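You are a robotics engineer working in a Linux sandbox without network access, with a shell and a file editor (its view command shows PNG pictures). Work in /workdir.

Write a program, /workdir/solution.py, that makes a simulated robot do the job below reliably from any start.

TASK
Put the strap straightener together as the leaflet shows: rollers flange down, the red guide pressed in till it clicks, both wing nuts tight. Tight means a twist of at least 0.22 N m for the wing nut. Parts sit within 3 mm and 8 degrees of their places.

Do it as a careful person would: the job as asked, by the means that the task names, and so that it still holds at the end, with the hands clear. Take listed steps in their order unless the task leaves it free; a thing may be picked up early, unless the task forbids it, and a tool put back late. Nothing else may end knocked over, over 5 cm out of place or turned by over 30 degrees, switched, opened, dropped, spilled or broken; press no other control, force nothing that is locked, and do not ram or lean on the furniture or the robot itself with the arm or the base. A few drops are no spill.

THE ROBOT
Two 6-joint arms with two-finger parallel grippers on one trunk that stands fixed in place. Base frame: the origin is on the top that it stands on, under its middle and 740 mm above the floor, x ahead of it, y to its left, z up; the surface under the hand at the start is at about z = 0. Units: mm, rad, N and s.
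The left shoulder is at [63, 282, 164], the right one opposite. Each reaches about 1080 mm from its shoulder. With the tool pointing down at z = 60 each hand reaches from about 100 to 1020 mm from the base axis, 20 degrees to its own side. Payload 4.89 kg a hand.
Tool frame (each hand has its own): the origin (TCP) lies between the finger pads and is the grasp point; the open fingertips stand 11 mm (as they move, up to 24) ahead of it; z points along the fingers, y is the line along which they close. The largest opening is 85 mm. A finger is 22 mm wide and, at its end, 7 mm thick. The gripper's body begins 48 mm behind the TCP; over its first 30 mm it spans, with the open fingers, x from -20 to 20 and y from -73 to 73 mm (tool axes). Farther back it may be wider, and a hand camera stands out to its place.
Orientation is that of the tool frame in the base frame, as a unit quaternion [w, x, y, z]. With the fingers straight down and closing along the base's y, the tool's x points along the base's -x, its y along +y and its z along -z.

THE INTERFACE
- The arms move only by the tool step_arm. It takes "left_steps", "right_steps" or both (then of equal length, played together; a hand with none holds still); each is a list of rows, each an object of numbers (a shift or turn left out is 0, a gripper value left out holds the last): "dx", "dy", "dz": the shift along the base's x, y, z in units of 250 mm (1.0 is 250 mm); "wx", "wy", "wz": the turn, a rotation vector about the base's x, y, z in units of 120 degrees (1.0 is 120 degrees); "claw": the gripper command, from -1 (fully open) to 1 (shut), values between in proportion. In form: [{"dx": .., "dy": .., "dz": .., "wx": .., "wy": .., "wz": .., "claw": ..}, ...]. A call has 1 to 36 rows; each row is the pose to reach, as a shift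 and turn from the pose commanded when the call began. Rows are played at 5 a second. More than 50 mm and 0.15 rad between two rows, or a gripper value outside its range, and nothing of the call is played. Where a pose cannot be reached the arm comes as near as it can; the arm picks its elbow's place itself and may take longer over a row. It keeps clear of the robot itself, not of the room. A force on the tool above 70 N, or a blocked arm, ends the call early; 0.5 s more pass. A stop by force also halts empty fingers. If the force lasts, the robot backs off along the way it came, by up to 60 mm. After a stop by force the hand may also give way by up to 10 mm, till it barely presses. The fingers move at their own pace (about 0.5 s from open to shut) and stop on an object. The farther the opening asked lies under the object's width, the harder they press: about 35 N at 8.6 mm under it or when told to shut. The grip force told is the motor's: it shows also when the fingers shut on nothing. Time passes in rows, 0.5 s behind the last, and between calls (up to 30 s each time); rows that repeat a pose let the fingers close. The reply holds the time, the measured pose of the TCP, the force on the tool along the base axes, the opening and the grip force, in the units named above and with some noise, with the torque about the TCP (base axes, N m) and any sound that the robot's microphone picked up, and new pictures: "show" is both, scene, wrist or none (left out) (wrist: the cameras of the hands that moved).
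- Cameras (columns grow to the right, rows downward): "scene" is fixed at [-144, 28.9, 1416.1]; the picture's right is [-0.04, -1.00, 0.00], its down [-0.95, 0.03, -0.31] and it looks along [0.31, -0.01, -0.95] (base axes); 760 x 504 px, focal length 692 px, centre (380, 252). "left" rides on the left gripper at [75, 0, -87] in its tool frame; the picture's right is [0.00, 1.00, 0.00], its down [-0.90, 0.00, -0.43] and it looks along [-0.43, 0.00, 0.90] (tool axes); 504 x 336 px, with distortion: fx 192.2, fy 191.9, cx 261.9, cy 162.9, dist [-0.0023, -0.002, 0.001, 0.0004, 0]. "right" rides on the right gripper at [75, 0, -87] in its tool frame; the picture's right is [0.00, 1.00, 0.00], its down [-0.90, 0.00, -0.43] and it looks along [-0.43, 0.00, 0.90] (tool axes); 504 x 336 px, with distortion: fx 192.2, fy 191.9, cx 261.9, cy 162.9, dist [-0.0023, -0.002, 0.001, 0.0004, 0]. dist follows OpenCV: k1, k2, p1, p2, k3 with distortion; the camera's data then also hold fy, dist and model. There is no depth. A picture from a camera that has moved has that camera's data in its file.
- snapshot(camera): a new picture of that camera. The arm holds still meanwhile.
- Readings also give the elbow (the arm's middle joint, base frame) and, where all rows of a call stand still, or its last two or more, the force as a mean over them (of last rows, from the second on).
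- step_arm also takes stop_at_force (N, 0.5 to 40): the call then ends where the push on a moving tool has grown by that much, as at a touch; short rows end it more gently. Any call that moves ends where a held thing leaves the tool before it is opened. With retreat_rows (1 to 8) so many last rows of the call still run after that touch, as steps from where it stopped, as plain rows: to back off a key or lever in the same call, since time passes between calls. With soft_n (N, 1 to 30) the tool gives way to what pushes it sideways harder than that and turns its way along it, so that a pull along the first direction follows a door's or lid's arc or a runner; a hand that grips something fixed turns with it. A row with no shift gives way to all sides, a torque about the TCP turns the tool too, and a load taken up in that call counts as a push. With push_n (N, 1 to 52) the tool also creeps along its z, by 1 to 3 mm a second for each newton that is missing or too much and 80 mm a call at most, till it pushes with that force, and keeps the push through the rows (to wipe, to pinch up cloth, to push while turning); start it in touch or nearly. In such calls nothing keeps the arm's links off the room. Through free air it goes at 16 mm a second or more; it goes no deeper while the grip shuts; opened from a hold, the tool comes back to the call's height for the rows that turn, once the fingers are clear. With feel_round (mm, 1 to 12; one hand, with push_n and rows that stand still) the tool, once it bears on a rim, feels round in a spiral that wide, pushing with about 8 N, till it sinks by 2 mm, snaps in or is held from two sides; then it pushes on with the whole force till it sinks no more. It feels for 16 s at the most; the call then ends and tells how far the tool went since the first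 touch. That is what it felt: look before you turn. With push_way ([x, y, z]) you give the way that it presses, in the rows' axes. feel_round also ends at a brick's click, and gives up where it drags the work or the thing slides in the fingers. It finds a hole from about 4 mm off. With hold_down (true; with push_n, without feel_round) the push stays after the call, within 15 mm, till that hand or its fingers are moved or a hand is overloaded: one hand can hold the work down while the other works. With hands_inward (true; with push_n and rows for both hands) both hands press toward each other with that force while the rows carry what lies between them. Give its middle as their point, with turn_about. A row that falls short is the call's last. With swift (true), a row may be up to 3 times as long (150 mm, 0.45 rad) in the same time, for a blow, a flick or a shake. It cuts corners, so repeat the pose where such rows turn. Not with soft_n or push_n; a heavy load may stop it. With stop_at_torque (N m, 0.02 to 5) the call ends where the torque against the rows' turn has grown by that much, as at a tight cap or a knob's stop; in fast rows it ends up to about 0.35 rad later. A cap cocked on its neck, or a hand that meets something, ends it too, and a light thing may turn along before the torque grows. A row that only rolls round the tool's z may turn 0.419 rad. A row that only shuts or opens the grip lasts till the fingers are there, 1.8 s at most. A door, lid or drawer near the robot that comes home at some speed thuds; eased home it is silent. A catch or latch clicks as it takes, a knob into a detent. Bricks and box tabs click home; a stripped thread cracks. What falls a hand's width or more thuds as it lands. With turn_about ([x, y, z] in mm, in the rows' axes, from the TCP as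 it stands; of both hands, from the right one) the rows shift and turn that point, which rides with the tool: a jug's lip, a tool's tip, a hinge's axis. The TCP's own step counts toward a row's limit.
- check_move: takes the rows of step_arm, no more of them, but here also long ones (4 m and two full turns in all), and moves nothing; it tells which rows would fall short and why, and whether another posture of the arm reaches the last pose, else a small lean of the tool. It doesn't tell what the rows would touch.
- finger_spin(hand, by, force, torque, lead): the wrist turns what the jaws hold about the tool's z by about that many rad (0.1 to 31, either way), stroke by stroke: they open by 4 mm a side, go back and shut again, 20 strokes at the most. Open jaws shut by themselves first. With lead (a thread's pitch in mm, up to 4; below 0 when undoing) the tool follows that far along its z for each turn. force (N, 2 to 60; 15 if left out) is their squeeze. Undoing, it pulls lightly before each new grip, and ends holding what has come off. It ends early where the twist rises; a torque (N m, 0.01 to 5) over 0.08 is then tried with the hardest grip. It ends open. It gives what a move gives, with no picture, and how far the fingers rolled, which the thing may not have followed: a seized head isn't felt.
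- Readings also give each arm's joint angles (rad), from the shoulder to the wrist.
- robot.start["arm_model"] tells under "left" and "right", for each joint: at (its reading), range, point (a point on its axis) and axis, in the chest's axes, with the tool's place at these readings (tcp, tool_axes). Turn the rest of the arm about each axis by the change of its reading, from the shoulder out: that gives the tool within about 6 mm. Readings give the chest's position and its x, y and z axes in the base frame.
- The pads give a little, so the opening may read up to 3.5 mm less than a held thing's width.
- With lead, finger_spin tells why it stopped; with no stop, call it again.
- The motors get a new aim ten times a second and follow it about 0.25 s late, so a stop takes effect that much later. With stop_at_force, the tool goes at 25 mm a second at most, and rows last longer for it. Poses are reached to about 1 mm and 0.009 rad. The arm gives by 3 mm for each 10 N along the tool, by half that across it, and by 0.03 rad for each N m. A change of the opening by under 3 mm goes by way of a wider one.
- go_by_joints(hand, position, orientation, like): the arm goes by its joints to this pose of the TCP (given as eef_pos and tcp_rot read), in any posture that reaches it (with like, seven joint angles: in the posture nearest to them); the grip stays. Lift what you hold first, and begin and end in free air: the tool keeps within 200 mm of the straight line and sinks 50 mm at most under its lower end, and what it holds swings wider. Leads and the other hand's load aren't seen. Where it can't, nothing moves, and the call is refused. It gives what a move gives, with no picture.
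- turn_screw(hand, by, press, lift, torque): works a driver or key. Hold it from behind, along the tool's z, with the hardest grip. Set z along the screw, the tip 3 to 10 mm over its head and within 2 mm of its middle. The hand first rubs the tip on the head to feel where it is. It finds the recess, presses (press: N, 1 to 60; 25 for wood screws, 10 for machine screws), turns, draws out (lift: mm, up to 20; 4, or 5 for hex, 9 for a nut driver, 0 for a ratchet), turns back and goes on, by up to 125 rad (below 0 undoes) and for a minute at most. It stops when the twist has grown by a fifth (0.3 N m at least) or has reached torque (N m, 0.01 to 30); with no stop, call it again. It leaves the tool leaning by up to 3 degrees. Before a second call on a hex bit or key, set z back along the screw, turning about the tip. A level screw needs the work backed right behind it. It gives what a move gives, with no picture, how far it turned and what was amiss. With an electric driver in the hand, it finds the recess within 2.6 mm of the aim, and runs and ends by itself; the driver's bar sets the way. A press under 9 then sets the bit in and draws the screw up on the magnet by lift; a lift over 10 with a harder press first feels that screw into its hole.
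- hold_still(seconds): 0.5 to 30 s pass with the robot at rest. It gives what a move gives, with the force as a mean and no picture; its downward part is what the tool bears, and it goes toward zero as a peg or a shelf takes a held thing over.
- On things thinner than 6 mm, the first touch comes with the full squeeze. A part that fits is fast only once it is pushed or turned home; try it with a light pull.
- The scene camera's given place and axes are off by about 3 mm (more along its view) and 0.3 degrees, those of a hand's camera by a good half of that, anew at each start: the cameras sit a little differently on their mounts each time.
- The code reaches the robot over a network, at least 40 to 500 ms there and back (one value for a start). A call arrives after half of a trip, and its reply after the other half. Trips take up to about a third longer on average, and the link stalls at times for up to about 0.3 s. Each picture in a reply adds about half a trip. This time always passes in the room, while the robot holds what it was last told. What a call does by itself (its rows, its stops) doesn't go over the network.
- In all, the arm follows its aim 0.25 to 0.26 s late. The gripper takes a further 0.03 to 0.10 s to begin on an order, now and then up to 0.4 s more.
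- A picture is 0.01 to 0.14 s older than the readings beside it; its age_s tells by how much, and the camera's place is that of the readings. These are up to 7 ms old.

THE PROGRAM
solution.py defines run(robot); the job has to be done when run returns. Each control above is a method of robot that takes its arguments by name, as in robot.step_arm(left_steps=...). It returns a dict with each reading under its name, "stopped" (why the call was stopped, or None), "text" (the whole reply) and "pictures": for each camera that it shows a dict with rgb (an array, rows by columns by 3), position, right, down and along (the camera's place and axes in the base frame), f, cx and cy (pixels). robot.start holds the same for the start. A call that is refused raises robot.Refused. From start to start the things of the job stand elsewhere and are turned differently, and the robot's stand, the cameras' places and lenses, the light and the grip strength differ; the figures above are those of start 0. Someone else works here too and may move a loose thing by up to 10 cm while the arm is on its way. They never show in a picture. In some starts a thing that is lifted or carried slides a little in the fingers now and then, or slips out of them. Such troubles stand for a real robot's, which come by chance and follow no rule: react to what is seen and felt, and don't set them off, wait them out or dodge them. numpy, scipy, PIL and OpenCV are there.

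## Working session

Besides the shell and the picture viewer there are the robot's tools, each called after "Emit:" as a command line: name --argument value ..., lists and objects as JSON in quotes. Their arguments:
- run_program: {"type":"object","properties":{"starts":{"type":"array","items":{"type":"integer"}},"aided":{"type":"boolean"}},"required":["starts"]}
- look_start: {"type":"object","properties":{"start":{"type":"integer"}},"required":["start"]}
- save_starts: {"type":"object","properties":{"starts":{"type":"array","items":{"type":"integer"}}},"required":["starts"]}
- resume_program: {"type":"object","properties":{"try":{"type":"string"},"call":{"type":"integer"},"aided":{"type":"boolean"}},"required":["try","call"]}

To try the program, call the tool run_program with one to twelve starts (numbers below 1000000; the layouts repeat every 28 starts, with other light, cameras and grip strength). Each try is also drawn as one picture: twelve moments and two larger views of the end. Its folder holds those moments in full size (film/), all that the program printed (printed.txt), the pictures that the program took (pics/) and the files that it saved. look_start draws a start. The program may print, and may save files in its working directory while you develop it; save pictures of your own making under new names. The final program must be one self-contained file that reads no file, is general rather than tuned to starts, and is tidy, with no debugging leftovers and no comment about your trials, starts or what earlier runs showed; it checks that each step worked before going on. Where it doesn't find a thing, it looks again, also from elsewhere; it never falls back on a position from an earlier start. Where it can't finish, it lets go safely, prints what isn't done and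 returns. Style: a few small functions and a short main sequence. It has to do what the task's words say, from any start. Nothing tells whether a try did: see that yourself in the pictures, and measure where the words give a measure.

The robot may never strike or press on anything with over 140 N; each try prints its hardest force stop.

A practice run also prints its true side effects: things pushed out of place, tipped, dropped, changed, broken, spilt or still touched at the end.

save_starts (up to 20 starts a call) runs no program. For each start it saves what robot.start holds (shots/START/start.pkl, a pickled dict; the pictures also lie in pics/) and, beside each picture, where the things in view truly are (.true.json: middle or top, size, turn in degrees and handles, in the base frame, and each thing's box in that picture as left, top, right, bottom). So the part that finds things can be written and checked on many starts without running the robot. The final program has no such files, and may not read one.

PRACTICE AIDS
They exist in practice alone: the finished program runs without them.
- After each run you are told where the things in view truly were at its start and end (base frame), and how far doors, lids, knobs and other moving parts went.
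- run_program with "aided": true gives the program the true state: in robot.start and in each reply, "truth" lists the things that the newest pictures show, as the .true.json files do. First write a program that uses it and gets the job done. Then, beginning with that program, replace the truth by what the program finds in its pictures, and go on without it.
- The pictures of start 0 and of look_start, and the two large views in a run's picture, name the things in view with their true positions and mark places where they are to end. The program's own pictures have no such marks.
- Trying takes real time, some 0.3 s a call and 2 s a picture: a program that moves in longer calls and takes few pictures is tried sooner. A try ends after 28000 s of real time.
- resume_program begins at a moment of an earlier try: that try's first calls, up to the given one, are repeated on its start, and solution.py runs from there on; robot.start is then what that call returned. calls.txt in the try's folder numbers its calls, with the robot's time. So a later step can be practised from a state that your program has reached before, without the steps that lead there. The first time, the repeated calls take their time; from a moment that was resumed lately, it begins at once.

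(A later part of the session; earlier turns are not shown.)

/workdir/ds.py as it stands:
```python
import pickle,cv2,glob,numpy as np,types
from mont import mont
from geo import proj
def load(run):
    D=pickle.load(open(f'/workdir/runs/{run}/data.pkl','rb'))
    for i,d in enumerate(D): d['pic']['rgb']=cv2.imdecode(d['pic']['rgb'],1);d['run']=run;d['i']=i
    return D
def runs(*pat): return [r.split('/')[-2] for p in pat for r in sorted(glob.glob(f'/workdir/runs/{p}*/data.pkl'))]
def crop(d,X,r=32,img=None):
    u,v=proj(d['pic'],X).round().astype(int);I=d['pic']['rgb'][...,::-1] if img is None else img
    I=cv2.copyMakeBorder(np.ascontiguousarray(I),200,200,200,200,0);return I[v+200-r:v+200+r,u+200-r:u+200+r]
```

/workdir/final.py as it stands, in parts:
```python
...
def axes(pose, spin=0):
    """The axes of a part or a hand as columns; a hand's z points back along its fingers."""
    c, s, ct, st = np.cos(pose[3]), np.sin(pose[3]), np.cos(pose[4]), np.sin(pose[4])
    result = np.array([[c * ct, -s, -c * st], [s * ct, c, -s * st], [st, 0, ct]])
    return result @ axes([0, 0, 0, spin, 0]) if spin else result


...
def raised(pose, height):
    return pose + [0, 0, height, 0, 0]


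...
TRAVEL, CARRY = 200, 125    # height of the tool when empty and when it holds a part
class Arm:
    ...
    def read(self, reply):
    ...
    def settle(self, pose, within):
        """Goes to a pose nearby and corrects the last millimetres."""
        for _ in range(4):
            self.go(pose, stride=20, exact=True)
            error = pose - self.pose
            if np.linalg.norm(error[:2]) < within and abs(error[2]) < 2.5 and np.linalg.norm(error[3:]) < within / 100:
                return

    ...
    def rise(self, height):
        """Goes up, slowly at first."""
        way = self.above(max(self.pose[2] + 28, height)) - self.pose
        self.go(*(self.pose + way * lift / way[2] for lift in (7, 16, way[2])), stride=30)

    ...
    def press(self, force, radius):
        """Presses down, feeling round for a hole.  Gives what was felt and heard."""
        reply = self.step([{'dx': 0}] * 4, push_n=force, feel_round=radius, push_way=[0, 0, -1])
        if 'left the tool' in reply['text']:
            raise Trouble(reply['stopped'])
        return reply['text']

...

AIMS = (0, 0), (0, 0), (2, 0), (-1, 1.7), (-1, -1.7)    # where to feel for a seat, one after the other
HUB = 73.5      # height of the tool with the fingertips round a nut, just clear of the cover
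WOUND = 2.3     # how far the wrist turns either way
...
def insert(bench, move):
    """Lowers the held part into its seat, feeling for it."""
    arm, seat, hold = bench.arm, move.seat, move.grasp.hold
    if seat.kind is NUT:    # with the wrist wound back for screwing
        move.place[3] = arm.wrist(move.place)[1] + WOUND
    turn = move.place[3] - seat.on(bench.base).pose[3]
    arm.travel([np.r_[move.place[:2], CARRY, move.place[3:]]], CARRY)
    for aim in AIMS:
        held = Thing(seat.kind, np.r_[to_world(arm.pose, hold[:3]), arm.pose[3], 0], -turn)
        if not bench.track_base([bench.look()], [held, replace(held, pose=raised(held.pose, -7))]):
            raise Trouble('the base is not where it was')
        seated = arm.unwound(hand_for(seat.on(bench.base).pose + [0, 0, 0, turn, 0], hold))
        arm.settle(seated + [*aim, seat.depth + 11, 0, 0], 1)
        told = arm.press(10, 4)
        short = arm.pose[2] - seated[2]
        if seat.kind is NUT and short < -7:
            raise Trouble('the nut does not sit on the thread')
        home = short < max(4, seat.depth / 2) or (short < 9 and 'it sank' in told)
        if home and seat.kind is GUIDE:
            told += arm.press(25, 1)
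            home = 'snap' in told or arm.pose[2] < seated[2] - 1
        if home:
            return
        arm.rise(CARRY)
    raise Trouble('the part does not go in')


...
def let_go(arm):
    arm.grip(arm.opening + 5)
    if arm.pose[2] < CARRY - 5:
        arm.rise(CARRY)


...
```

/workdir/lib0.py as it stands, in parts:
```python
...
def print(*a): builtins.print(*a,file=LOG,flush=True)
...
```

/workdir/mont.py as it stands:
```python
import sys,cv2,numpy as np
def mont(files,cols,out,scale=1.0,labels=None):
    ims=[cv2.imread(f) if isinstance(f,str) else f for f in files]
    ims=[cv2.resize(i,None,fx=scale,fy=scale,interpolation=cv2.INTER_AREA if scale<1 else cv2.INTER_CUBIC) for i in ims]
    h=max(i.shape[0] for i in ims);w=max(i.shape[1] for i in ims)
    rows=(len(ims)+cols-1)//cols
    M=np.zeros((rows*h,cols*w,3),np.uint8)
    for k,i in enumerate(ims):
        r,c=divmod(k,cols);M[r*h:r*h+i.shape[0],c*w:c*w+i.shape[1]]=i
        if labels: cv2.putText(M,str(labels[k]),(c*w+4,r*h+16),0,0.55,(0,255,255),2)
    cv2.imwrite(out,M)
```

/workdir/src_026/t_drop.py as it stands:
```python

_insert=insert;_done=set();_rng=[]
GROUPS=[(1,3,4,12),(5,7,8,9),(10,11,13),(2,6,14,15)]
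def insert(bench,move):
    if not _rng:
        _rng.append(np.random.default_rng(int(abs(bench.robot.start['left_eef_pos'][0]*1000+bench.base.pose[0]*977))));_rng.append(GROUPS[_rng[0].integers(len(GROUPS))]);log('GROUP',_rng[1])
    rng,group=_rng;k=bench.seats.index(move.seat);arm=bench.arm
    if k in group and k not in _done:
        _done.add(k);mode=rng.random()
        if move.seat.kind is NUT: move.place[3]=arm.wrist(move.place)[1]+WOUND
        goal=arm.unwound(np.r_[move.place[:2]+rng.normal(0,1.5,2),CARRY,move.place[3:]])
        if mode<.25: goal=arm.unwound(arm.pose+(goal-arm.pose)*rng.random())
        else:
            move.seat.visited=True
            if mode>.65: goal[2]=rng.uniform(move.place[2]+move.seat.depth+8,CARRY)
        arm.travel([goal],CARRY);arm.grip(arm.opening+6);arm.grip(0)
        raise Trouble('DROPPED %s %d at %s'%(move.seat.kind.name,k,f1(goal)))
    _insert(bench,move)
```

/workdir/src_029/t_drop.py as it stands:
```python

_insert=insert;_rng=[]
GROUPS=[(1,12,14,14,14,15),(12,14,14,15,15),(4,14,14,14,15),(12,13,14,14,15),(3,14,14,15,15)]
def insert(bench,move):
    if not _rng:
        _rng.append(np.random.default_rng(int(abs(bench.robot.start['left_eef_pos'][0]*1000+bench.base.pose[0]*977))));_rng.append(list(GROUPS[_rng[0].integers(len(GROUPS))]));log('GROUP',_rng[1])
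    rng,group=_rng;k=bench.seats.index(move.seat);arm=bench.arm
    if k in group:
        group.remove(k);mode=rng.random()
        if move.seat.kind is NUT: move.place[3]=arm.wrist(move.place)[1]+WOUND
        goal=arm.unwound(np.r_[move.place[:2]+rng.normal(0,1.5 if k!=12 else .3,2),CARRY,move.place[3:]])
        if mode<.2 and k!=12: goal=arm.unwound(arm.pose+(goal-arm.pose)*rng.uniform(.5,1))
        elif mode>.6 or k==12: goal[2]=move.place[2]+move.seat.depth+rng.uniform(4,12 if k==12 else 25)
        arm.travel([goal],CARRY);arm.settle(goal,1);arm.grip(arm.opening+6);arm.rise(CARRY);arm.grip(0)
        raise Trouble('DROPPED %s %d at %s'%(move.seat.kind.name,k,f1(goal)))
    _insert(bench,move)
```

```bash
cd /workdir && for d in $(ls -d runs/02[4-9]_* runs/03[0-3]_*); do t=$(grep -c "def _drop\|t_drop\|DROP" $d/solution.py 2>/dev/null); echo "$d inj=$t :: $(cut -c1-46 $d/printed.txt | sed 's/stopped in row [0-9]* (\(left\|right\) hand): //' | tr '\n' '|' | cut -c1-170)"; done; cat src/t_drop.py
```

```text
runs/024_start4 inj=0 :: [ 3.00400000e+02  9.98000000e+01  1.99200000e+| -1.06737945e-03] -0.586|left hand would fall short: row 14, 15, 16 (ro|UNWRAPPED [ 0.00216569 -0.00316559  1.81493332|left
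runs/025_start0 inj=0 :: axle: the held t|axle: the part is not where it was seen|axle: the part does not go in|axle: the part does not go in|axle: no grasp is in reach|axle: no grasp is in reach
runs/025_start1 inj=0 :: orange roller: the part has gone|The straightener is put together.|
runs/025_start13 inj=0 :: spacer: the fingers did not close on the part|The straightener is put together.|
runs/025_start15 inj=0 :: white roller: the part has gone|orange roller: |orange roller: stopped in row 14 (right hand):|orange roller: |orange roller: the arm fell short|orange roller: the arm fe
runs/025_start2 inj=0 :: The straightener is put together.|
runs/025_start3 inj=0 :: spacer: the held|wing nut: the nut has come off the stud|wing nut: the nut has come off the stud|wing nut: the fingers did not close on the par|wing nut: the nut has come
runs/025_start4 inj=0 :: The straightener is put together.|
runs/025_start5 inj=0 :: white roller: the part does not go in|The straightener is put together.|
runs/025_start6 inj=0 :: The straightener is put together.|
runs/025_start7 inj=0 :: The straightener is put together.|
runs/025_start8 inj=0 :: spacer: the part has gone|The straightener is put together.|
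runs/025_start9 inj=0 :: axle: the held t|axle: the arm fell short|The straightener is put together.|
runs/026_start10 inj=1 :: axle: DROPPED axle 2 at [246.1, -39.4, 125.0, |orange roller: DROPPED orange roller 6 at [277|spacer: no grasp is in reach|spacer: the part is not where it was seen|wing 
runs/026_start11 inj=1 :: white roller: DROPPED white roller 5 at [173.2|white roller: no grasp is in reach|white roller: the part does not go in|white roller: DROPPED white roller 7 at [187.8|ora
runs/026_start12 inj=1 :: axle: DROPPED axle 2 at [243.9, 36.8, 124.6, 1|orange roller: DROPPED orange roller 6 at [290|white roller: the part has gone|
runs/026_start14 inj=1 :: axle: DROPPED axle 1 at [270.9, 42.6, 125.0, -|axle: the fingers did not close on the part|axle: the fingers did not close on the part|axle: the fingers did not close on 
runs/026_start15 inj=1 :: axle: DROPPED axle 1 at [120.2, 681.4, 125.4, |axle: DROPPED axle 3 at [281.4, 547.0, 117.7, |axle: the fingers did not close on the part|axle: the fingers did not close 
runs/026_start16 inj=1 :: axle: DROPPED axle 2 at [257.9, -111.4, 125.0,|axle: the fingers did not close on the part|axle: the fingers did not close on the part|axle: the fingers did not close on 
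runs/026_start17 inj=1 :: white roller: DROPPED white roller 5 at [241.9|white roller: DROPPED white roller 7 at [243.0|white roller: t|white roller: the part has gone|white roller: t|white roller
runs/026_start18 inj=1 :: white roller: DROPPED white roller 5 at [227.9|white roller: th|white roller: DROPPED white roller 7 at [229.1|white roller: the part does not go in|orange roller: DROPPE
runs/026_start19 inj=1 :: axle: DROPPED axle 1 at [267.9, 93.6, 125.1, -|axle: the part has gone|axle: DROPPED axle 3 at [286.6, 12.9, 116.8, 7|axle: the fingers did not close on the part|axle: DR
runs/026_start20 inj=1 :: axle: DROPPED axle 1 at [211.5, 17.3, 125.0, -|axle: DROPPED axle 3 at [255.9, -65.4, 125.0, |axle: the force|axle: the part is not where it was seen|axle: the force |axl
runs/026_start21 inj=1 :: spacer: DROPPED spacer 10 at [281.7, 44.3, 125|spacer: the part is not where it was seen|spacer: the part is not to be seen|spacer: the part is not to be seen|spacer: no 
runs/026_start22 inj=1 :: axle: DROPPED axle 1 at [116.0, 168.0, 124.8, |axle: DROPPED axle 3 at [136.3, 165.1, 124.9, |axle: the part is not where it was seen|axle: the force |axle: the force |ax
runs/027_start10 inj=1 :: DROPPED white roller 5 at [245.7, 16.2, 125.0,|DROPPED white roller 7 at [244.0, -40.3, 125.0|the fingers did not close on the part|Not done: white roller, orange roller,
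runs/027_start14 inj=1 :: DROPPED white roller 5 at [247.8, 70.6, 107.8,|DROPPED white roller 7 at [248.1, 13.5, 125.0,|Not done: white roller, orange roller, white r|
runs/027_start17 inj=1 :: DROPPED axle 2 at [234.9, -25.1, 125.0, 149.8,|no grasp is in reach|Not done: axle, white roller, orange roller, w|
runs/028_start10 inj=1 :: DROPPED wing nut 14 at [276.8, 45.3, 125.0, 90|DROPPED wing nut 15 at [280.3, -125.7, 96.4, 7|the force on the|the force on th|The straightener is put together.|
runs/028_start11 inj=1 :: DROPPED axle 1 at [142.7, 24.3, 125.3, -153.0,|DROPPED axle 4 at [205.9, -155.7, 125.0, 148.1|
runs/028_start12 inj=1 :: 
runs/028_start14 inj=1 :: DROPPED cover 13 at [263.9, 15.6, 125.0, 89.5,|the fingers did not close on the part|
runs/028_start16 inj=1 :: DROPPED axle 3 at [285.0, -141.2, 125.0, -78.8|DROPPED white roller 7 at [237.2, -71.9, 125.0|
runs/028_start17 inj=1 :: DROPPED spacer 10 at [272.9, 55.0, 110.0, 74.5|DROPPED spacer 11 at [316.7, 12.2, 124.8, 43.7|DROPPED cover 13 at [260.0, -32.2, 89.2, 89.7,|The straightener is put toget
runs/028_start18 inj=1 :: DROPPED white roller 9 at [373.2, 238.2, 125.9|the part has gone|DROPPED spacer 10 at [256.9, 88.2, 116.1, 66.6|DROPPED wing nut 15 at [275.9, -89.1, 125.0, 7|The straigh
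runs/028_start19 inj=1 :: the part has gone|DROPPED white roller 9 at [256.8, -14.3, 103.4|DROPPED spacer 10 at [256.9, 124.5, 125.0, 37.|the force on the|the force on the|
runs/028_start20 inj=1 :: DROPPED axle 1 at [264.7, -2.7, 107.1, -171.1,|DROPPED axle 4 at [262.9, 117.6, 124.5, -92.0,|the part has gone|DROPPED guide 12 at [255.5, 91.6, 125.0, -5.8,|DROPPED win
runs/028_start24 inj=1 :: DROPPED axle 3 at [238.9, -20.2, 125.2, -150.7|DROPPED white roller 7 at [254.1, -63.3, 125.0|DROPPED guide 12 at [305.6, -171.0, 125.6, 42.|The straightener is put toget
runs/028_start26 inj=1 :: the part is not where it was seen|DROPPED wing nut 14 at [150.0, -42.0, 125.0, -|DROPPED wing nut 15 at [270.5, -128.1, 125.0, |the fingers have lost the nut|the fingers 
runs/028_start27 inj=1 :: DROPPED wing nut 14 at [136.7, 64.6, 124.4, 76|the part is not where it was seen|the part is not where it was seen|the part is not to be seen|the part is not where it was
runs/029_start11 inj=1 :: DROPPED guide 12 at [171.7, 27.6, 61.6, 103.0,|DROPPED cover 13 at [204.6, -97.0, 98.3, 103.0|the fingers did not close on the part|the held thing |the part is not where 
runs/029_start12 inj=1 :: DROPPED guide 12 at [269.3, 96.0, 63.8, 1.4, 1|the part has gone|DROPPED wing nut 14 at [300.0, 56.5, 96.6, 93.|the force on the|the force on the|the held thing |DROPPED 
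runs/029_start14 inj=1 :: DROPPED axle 4 at [245.2, -38.2, 125.0, 149.4,|no grasp is in reach|the part has gone|no grasp is in reach|the fingers did not close on the part|DROPPED wing nut 14 at [2
runs/029_start16 inj=1 :: DROPPED axle 1 at [283.8, -88.6, 125.0, -123.8|the force on th|the held thing l|no grasp is in reach|no grasp is in reach|the part is not where it was seen|no grasp is in
runs/029_start19 inj=1 :: DROPPED axle 3 at [268.7, 71.4, 124.9, 53.2, 0|no grasp is in reach|no grasp is in reach|the part is not where it was seen|no grasp is in reach|the arm fell short|the arm
runs/029_start21 inj=1 :: DROPPED axle 4 at [237.1, -101.0, 82.5, 144.5,|no grasp is in reach|the part is not where it was seen|the part has gone|DROPPED wing nut 14 at [282.6, 41.3, 101.5, 18|DRO
runs/029_start22 inj=1 :: DROPPED axle 3 at [253.3, -15.3, 125.0, 73.6, |the arm fell short|the part is not where it was seen|DROPPED wing nut 14 at [267.2, 111.3, 125.0, 1|the force on th|DROPPED
runs/030_start28 inj=0 :: the held thing |the held thing |the part has gone|the part has gone|the part is not where it was seen|no grasp is in reach|the part has gone|the force on th|The straighte
runs/030_start29 inj=0 :: The straightener is put together.|
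runs/030_start30 inj=0 :: the held thing l|The straightener is put together.|
runs/030_start31 inj=0 :: the part has gone|The straightener is put together.|
runs/030_start32 inj=0 :: The straightener is put together.|
runs/030_start33 inj=0 :: The straightener is put together.|
runs/030_start34 inj=0 :: The straightener is put together.|
runs/030_start35 inj=0 :: the part has gone|The straightener is put together.|
runs/030_start36 inj=0 :: The straightener is put together.|
runs/030_start37 inj=0 :: the part has gone|the held thing l|the part is not where it was seen|the part is not where it was seen|the part is not where it was seen|the part is not where it was seen
runs/031_start38 inj=1 :: DROPPED axle 0 at [304.7, 166.3, 124.5, -91.3,|DROPPED orange roller 8 at [335.6, -203.2, 124|DROPPED spacer 11 at [96.4, -78.5, 123.8, -179|DROPPED cover 13 at [313.0, -
runs/031_start39 inj=1 :: DROPPED axle 1 at [63.4, 138.0, 124.5, -199.3,|DROPPED orange roller 6 at [226.4, -255.1, 124|DROPPED spacer 10 at [43.6, -145.4, 124.4, -12|DROPPED cover 13 at [324.1, -
runs/031_start40 inj=1 :: DROPPED axle 4 at [172.0, 269.9, 123.3, 134.6,|DROPPED orange roller 8 at [402.0, -177.0, 125|DROPPED spacer 11 at [269.2, -144.6, 124.4, 35|DROPPED cover 13 at [350.9, -
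runs/031_start41 inj=1 :: DROPPED axle 0 at [271.8, 168.6, 124.6, -93.3,|the force on the|the force on th|DROPPED white roller 7 at [282.9, 16.0, 126.5,|
runs/031_start42 inj=1 :: the held thing l|DROPPED axle 2 at [97.7, 155.9, 125.2, -158.7,|the part has gone|the part is not where it was seen|DROPPED orange roller 8 at [266.6, -173.9, 125|DROPPED
runs/031_start43 inj=1 :: DROPPED axle 3 at [84.6, 744.5, 125.2, 179.6, |the part has gone|DROPPED white roller 9 at [184.2, 852.5, 124.6|DROPPED spacer 11 at [382.0, 287.4, 125.1, -34|DROPPED cov
runs/031_start44 inj=1 :: DROPPED axle 2 at [250.9, 60.1, 124.3, -80.4, |the part has gone|DROPPED white roller 9 at [366.0, 248.3, 124.3|DROPPED spacer 10 at [160.7, -157.4, 125.2, -7|DROPPED cov
runs/031_start45 inj=1 :: DROPPED axle 0 at [63.0, 168.4, 124.7, -188.0,|DROPPED white roller 7 at [347.8, 288.5, 124.7|DROPPED spacer 10 at [94.9, -78.8, 126.1, -89.|DROPPED guide 12 at [339.7, -
runs/031_start46 inj=1 :: DROPPED axle 1 at [127.1, 160.8, 125.0, -58.3,|DROPPED orange roller 6 at [103.9, -9.9, 124.9|the part has gone|DROPPED spacer 10 at [112.2, -119.1, 125.4, -8|DROPPED cov
runs/031_start47 inj=1 :: DROPPED axle 0 at [209.3, 251.7, 125.2, -91.4,|the part has gone|DROPPED white roller 7 at [379.7, 284.5, 125.4|DROPPED spacer 11 at [326.5, -159.1, 125.8, -5|the force o
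runs/032_start48 inj=1 :: DROPPED axle 1 at [91.9, 125.7, 124.8, -69.0, |DROPPED wing nut 14 at [104.1, -85.3, 124.1, -|DROPPED wing nut 15 at [420.5, 151.3, 126.1, 2|The straightener is put toget
runs/032_start49 inj=1 :: DROPPED axle 2 at [196.4, 227.0, 124.6, -47.7,|the part is not where it was seen|the arm fell short|the arm fell short|the arm fell short|the arm fell short|the fingers d
runs/032_start50 inj=1 :: DROPPED spacer 11 at [294.2, -182.1, 125.4, -7|DROPPED wing nut 14 at [310.0, 144.1, 124.9, 6|the force on th|the force on th|the force on th|the force on th|the force on
runs/032_start51 inj=1 :: DROPPED guide 12 at [194.6, -124.8, 122.3, -66|DROPPED wing nut 14 at [415.8, -256.4, 124.8, |DROPPED wing nut 15 at [190.3, -237.0, 125.0, |The straightener is put toget
runs/032_start52 inj=1 :: DROPPED axle 1 at [126.4, 142.9, 125.5, -156.5|DROPPED wing nut 14 at [350.9, 31.1, 124.8, 42|DROPPED wing nut 15 at [168.7, -332.6, 123.7, |the held thing l|the fingers 
runs/032_start53 inj=1 :: the part has gone|DROPPED axle 1 at [93.1, 86.3, 125.0, -121.7, |DROPPED wing nut 14 at [144.7, 39.3, 125.5, 19|the force on th|the force on th|the force on th|the force 
runs/032_start54 inj=1 :: the part has gone|DROPPED orange roller 6 at [152.1, -151.8, 125|DROPPED wing nut 14 at [319.0, -212.1, 123.9, |the arm fell short|DROPPED wing nut 15 at [182.6, -292.7, 
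runs/032_start55 inj=1 :: DROPPED axle 0 at [194.5, 173.2, 124.8, -113.5|DROPPED wing nut 14 at [242.3, -165.4, 125.0, |DROPPED wing nut 15 at [405.2, -240.6, 125.6, |The straightener is put toget
runs/032_start56 inj=1 :: DROPPED white roller 5 at [119.5, 28.9, 124.2,|DROPPED wing nut 14 at [229.9, -255.4, 124.8, |DROPPED wing nut 15 at [387.1, -222.0, 125.2, |The straightener is put toget
runs/032_start57 inj=1 :: DROPPED orange roller 8 at [314.2, -282.9, 125|the part has gone|DROPPED wing nut 14 at [92.5, -185.7, 124.8, -|DROPPED wing nut 15 at [378.8, -303.0, 124.7, |The straigh
runs/033_start58 inj=0 :: The straightener is put together.|
runs/033_start59 inj=0 :: the held thing l|the held thing l|The straightener is put together.|
runs/033_start60 inj=0 :: the part has gone|The straightener is put together.|
runs/033_start61 inj=0 :: The straightener is put together.|
runs/033_start62 inj=0 :: The straightener is put together.|
runs/033_start63 inj=0 :: The straightener is put together.|
runs/033_start64 inj=0 :: The straightener is put together.|
runs/033_start65 inj=0 :: the part does not go in|The straightener is put together.|
runs/033_start66 inj=0 :: The straightener is put together.|
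runs/033_start67 inj=0 :: The straightener is put together.|

_deliver=deliver;_rng=[]
def deliver(bench,move):
    if not _rng:
        rng=np.random.default_rng(int(abs(bench.robot.start['left_eef_pos'][0]*1000+bench.base.pose[0]*977)))
        _rng.extend([rng,[int(k) for k in (rng.integers(14),14,15)]]);log('GROUP',_rng[1])
    rng,group=_rng;arm=bench.arm;k=bench.seats.index(move.seat) if move.seat else None
    if k in group:
        group.remove(k);mode=rng.random();start=arm.pose.copy()
        goal=arm.unwound(np.r_[move.place[:2],CARRY,move.place[3:]])
        if mode<.65:
            a=rng.uniform(0,2*np.pi);way=np.r_[np.cos(a),np.sin(a),0,0,0]*rng.uniform(4,16)
            arm.travel([np.r_[start[:2],CARRY,start[3],np.clip(start[4]+rng.normal(0,.15),-.5,.5)]],CARRY);start=arm.pose.copy()
        else:
            arm.travel([start+(goal-start)*rng.uniform(.2,.75)],CARRY);start=arm.pose.copy();way=np.r_[(goal-start)[:2]/np.linalg.norm((goal-start)[:2]),0,0,0]*rng.uniform(10,25)
        rows=arm.rows([start+way*j for j in (.5,1.5,2.5,3,3)])
        for row in rows: row['claw']=float(1-(arm.opening+6)/42.5)
        arm.step(rows);arm.grip(0)
        raise Trouble('DROPPED %s %d at %s %s'%(move.seat.kind.name,k,f1(start),'lift' if mode<.65 else 'way'))
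    _deliver(bench,move)
```

```bash
cd /workdir && python - <<'E'
import glob,re
# long presses (a whole spiral) per clean run
for d in sorted(glob.glob('runs/033_*')):
    c=[l.split() for l in open(d+'/calls.txt')]
    t=[float(x[1]) for x in c]
    n=[(c[i][0],round(t[i]-t[i-1],1)) for i in range(1,len(c)) if c[i][-1]=='step_arm' and 17.3<t[i]-t[i-1]<18.6 and i+1<len(c) and c[i+1][-1] in('check_move','step_arm')]
    print(d,t[-1],n)
E
cat off.py | head -60
```

```text
runs/033_start58 1371.2 [('488', 17.7)]
runs/033_start59 1732.7 [('582', 17.6)]
runs/033_start60 1314.5 [('476', 17.4)]
runs/033_start61 1476.5 [('434', 17.5)]
runs/033_start62 1375.7 [('431', 17.4)]
runs/033_start63 1163.8 []
runs/033_start64 1133.4 []
runs/033_start65 1566.0 [('344', 18.0), ('352', 17.9), ('357', 18.0), ('362', 18.1), ('367', 18.0), ('421', 18.0), ('426', 18.0), ('431', 17.8), ('436', 18.0)]
runs/033_start66 1157.0 []
runs/033_start67 1235.7 []
import ds,types,time,numpy as np,cv2
from mont import mont
import glob
for f in ('a_head','b_arm','c_see','c_bench','d_job'): exec(compile(open(f'/workdir/src/{f}.py').read(),f,'exec'))
MOUNT={}
class FakeRobot:
    def __init__(s,reply): s.start=dict(reply,arm_model={'left':{'point':[[60,420,0]]},'right':{'point':[[60,-420,0]]}})
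def mkview(d):
    A=Arm(FakeRobot(d['reply']),d['hand']);A.mount=d['mount'].copy() if 'mount' in d else MOUNT.setdefault((d['run'],d['hand']),np.zeros(3));v=View(d['pic'],A);v.d=d;return v
def truth(d,name): return [t for t in d['truth'] if t['name']==name]
def true_base(d):
    t=truth(d,'straightener base')
    if not t: return None
    p=np.r_[t[0]['centre'][:2],0,np.radians(t[0]['yaw']),0];p[:3]=to_world(p,[12.5,-13.5,0]);return p
def overlay(v,things,S=2,colour=None):
    I=v.d['pic']['rgb'][...,::-1].copy() if colour is None else np.uint8(np.dstack([v.maps[colour]*255]*3))
    I[v.valid==0]=I[v.valid==0]//2+np.uint8([60,0,60]);I=cv2.resize(I,None,fx=S,fy=S,interpolation=cv2.INTER_CUBIC)
    for t in things:
        k=t.kind;up=abs(t.pose[4])<.5
        for sh in v.project(to_world(t.pose,corners((*(up and k.faces or k.solids),*(k.holes if up else ()))),t.spin)):
            cv2.polylines(I,[cv2.convexHull(np.int32(np.clip((sh+.5)*S-.5,-5000,5000)*8))],True,(0,255,255),1,cv2.LINE_AA,3)
    return I
```

```bash
cd /workdir && python - <<'E'
p='src/d_job.py'
s=open(p).read()
old="AIMS = (0, 0), (0, 0), (2, 0), (-1, 1.7), (-1, -1.7)    # where to feel for a seat, one after the other\n"
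new=("# Where to feel for a seat, one after the other.  The fingers centre a part along the hand's y, but not along its x.\n"
     "AIMS = (0, 0), (0, 0), (-3, 0), (3, 0), (-1.5, 2.6), (1.5, -2.6), (-1.5, -2.6), (1.5, 2.6)\n")
assert s.count(old)==1; s=s.replace(old,new)
old="        arm.settle(seated + [*aim, seat.depth + 11, 0, 0], 1)\n"
new="        arm.settle(seated + np.r_[axes(seated * [1, 1, 1, 1, 0]) @ [*aim, seat.depth + 11], 0, 0], 1)\n"
assert s.count(old)==1; s=s.replace(old,new)
open(p,'w').write(s)
E
cat > src/t_probe.py <<'E'


def run(robot):
    arm = Arm(robot, 'right')
    seated = raised(arm.pose, -46)
    for aim in AIMS[2:]:
        arm.settle(seated + np.r_[axes(seated * [1, 1, 1, 1, 0]) @ [*aim, 46], 0, 0], 1)
        at = arm.pose.round(1)
        told = arm.press(10, 4)
        print(aim, at, 'short', round(arm.pose[2] - seated[2], 1), [l for l in told.split('\n') if 'first touch' in l or 'sank' in l])
        if arm.pose[2] - seated[2] < 17:
            let_go(arm)
            robot.snapshot(camera='right')
            return
        arm.rise(CARRY)
E
./mk t_probe; diff final.py validated_033.py
```

```text
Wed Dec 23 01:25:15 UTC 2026
1071,1072c1071
< # Where to feel for a seat, one after the other.  The fingers centre a part along the hand's y, but not along its x.
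< AIMS = (0, 0), (0, 0), (-3, 0), (3, 0), (-1.5, 2.6), (1.5, -2.6), (-1.5, -2.6), (1.5, 2.6)
---
> AIMS = (0, 0), (0, 0), (2, 0), (-1, 1.7), (-1, -1.7)    # where to feel for a seat, one after the other
1133c1132
<         arm.settle(seated + np.r_[axes(seated * [1, 1, 1, 1, 0]) @ [*aim, seat.depth + 11], 0, 0], 1)
---
>         arm.settle(seated + [*aim, seat.depth + 11, 0, 0], 1)
```

Emit:
resume_program --try "033_start65" --call 343

```text
start 65: the program ran to its end; ended at 545 s after 6 calls; force stops 0; side effects: none; picture: runs/035_start65/film.png
truly, at the start (base frame, mm): straightener base middle [150.0, -27.0, 30.0], turned -83.0 degrees; roller middle [265.0, 320.0, 11.0], turned -93.0 degrees; roller middle [282.0, 10.0, 11.0], turned -141.0 degrees; roller middle [324.0, 140.0, 11.0], turned -44.0 degrees; roller middle [181.0, -243.0, 11.0], turned 59.0 degrees; brass spacer middle [243.0, -237.0, 11.0], turned 102.0 degrees; brass spacer middle [358.0, -198.0, 11.0], turned 35.0 degrees; cover plate middle [377.0, -60.0, 17.0], turned -88.0 degrees; wing nut middle [36.0, -157.0, 10.0], turned -55.0 degrees; wing nut middle [23.0, -239.0, 10.0], turned 164.0 degrees; strap guide middle [297.0, -259.0, 17.0], turned 85.0 degrees; woven hamper middle [600.0, 400.0, 90.0], turned -85.0 degrees; leaflet middle [580.0, -130.0, 133.0], turned -84.0 degrees; plate rest middle [377.0, -60.0, 7.0], turned -88.0 degrees; basket handle middle [260.0, -465.0, 65.0], turned -90.0 degrees
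truly, at the end (base frame, mm): straightener base middle [149.0, -27.0, 30.0], turned -83.0 degrees; axle middle [145.0, -97.0, 30.0], turned -64.0 degrees; roller middle [138.0, -41.0, 29.0], turned -98.0 degrees; axle middle [168.0, -66.0, 30.0], turned -68.0 degrees; roller middle [161.0, -10.0, 29.0], turned -176.0 degrees; axle middle [138.0, -41.0, 30.0], turned -67.0 degrees; roller middle [131.0, 15.0, 29.0], turned -45.0 degrees; axle middle [161.0, -10.0, 30.0], turned -73.0 degrees; roller middle [168.0, -66.0, 29.0], turned 27.0 degrees; axle middle [131.0, 15.0, 30.0], turned -37.0 degrees; roller middle [145.0, -97.0, 29.0], turned 0.0 degrees; brass spacer middle [243.0, -237.0, 11.0], turned 102.0 degrees; brass spacer middle [358.0, -198.0, 11.0], turned 35.0 degrees; cover plate middle [377.0, -60.0, 17.0], turned -88.0 degrees; wing nut middle [36.0, -157.0, 10.0], turned -55.0 degrees; wing nut middle [23.0, -239.0, 10.0], turned 164.0 degrees
(-3, 0) [138.2 -99.   97.6   0.4   0.2] short -0.0 ['the right tool went since the first touch: [1.5, -0.8, 0.4]', 'stopped in row 4 (right hand): it sank and bears again, or is held from two sides; the commanded pose is now the measured one']
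```

```bash
cd /workdir && cp validated_033.py solution.py
```

```text
(no output)
```

```bash
cd /workdir && ./mk && cmp solution.py final.py && cp solution.py cand_036.py && rm -rf src_036 && cp -r src src_036 && tail -14 solution.py && grep -c "^def run" solution.py
```

```text
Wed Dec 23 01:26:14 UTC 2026


def run(robot):
    bench = Bench(robot)
    try:
        bench.find_base()
        bench.sweep(bench.arm)
        assemble(bench)
        let_go(bench.arm)
        bench.arm.rise(170)
    except (Trouble, robot.Refused) as trouble:
        print(trouble)
    missing = [seat.kind.name for seat in bench.seats if not seat.filled]
    print('Not done: ' + ', '.join(missing) if missing else 'The straightener is put together.')
1
```

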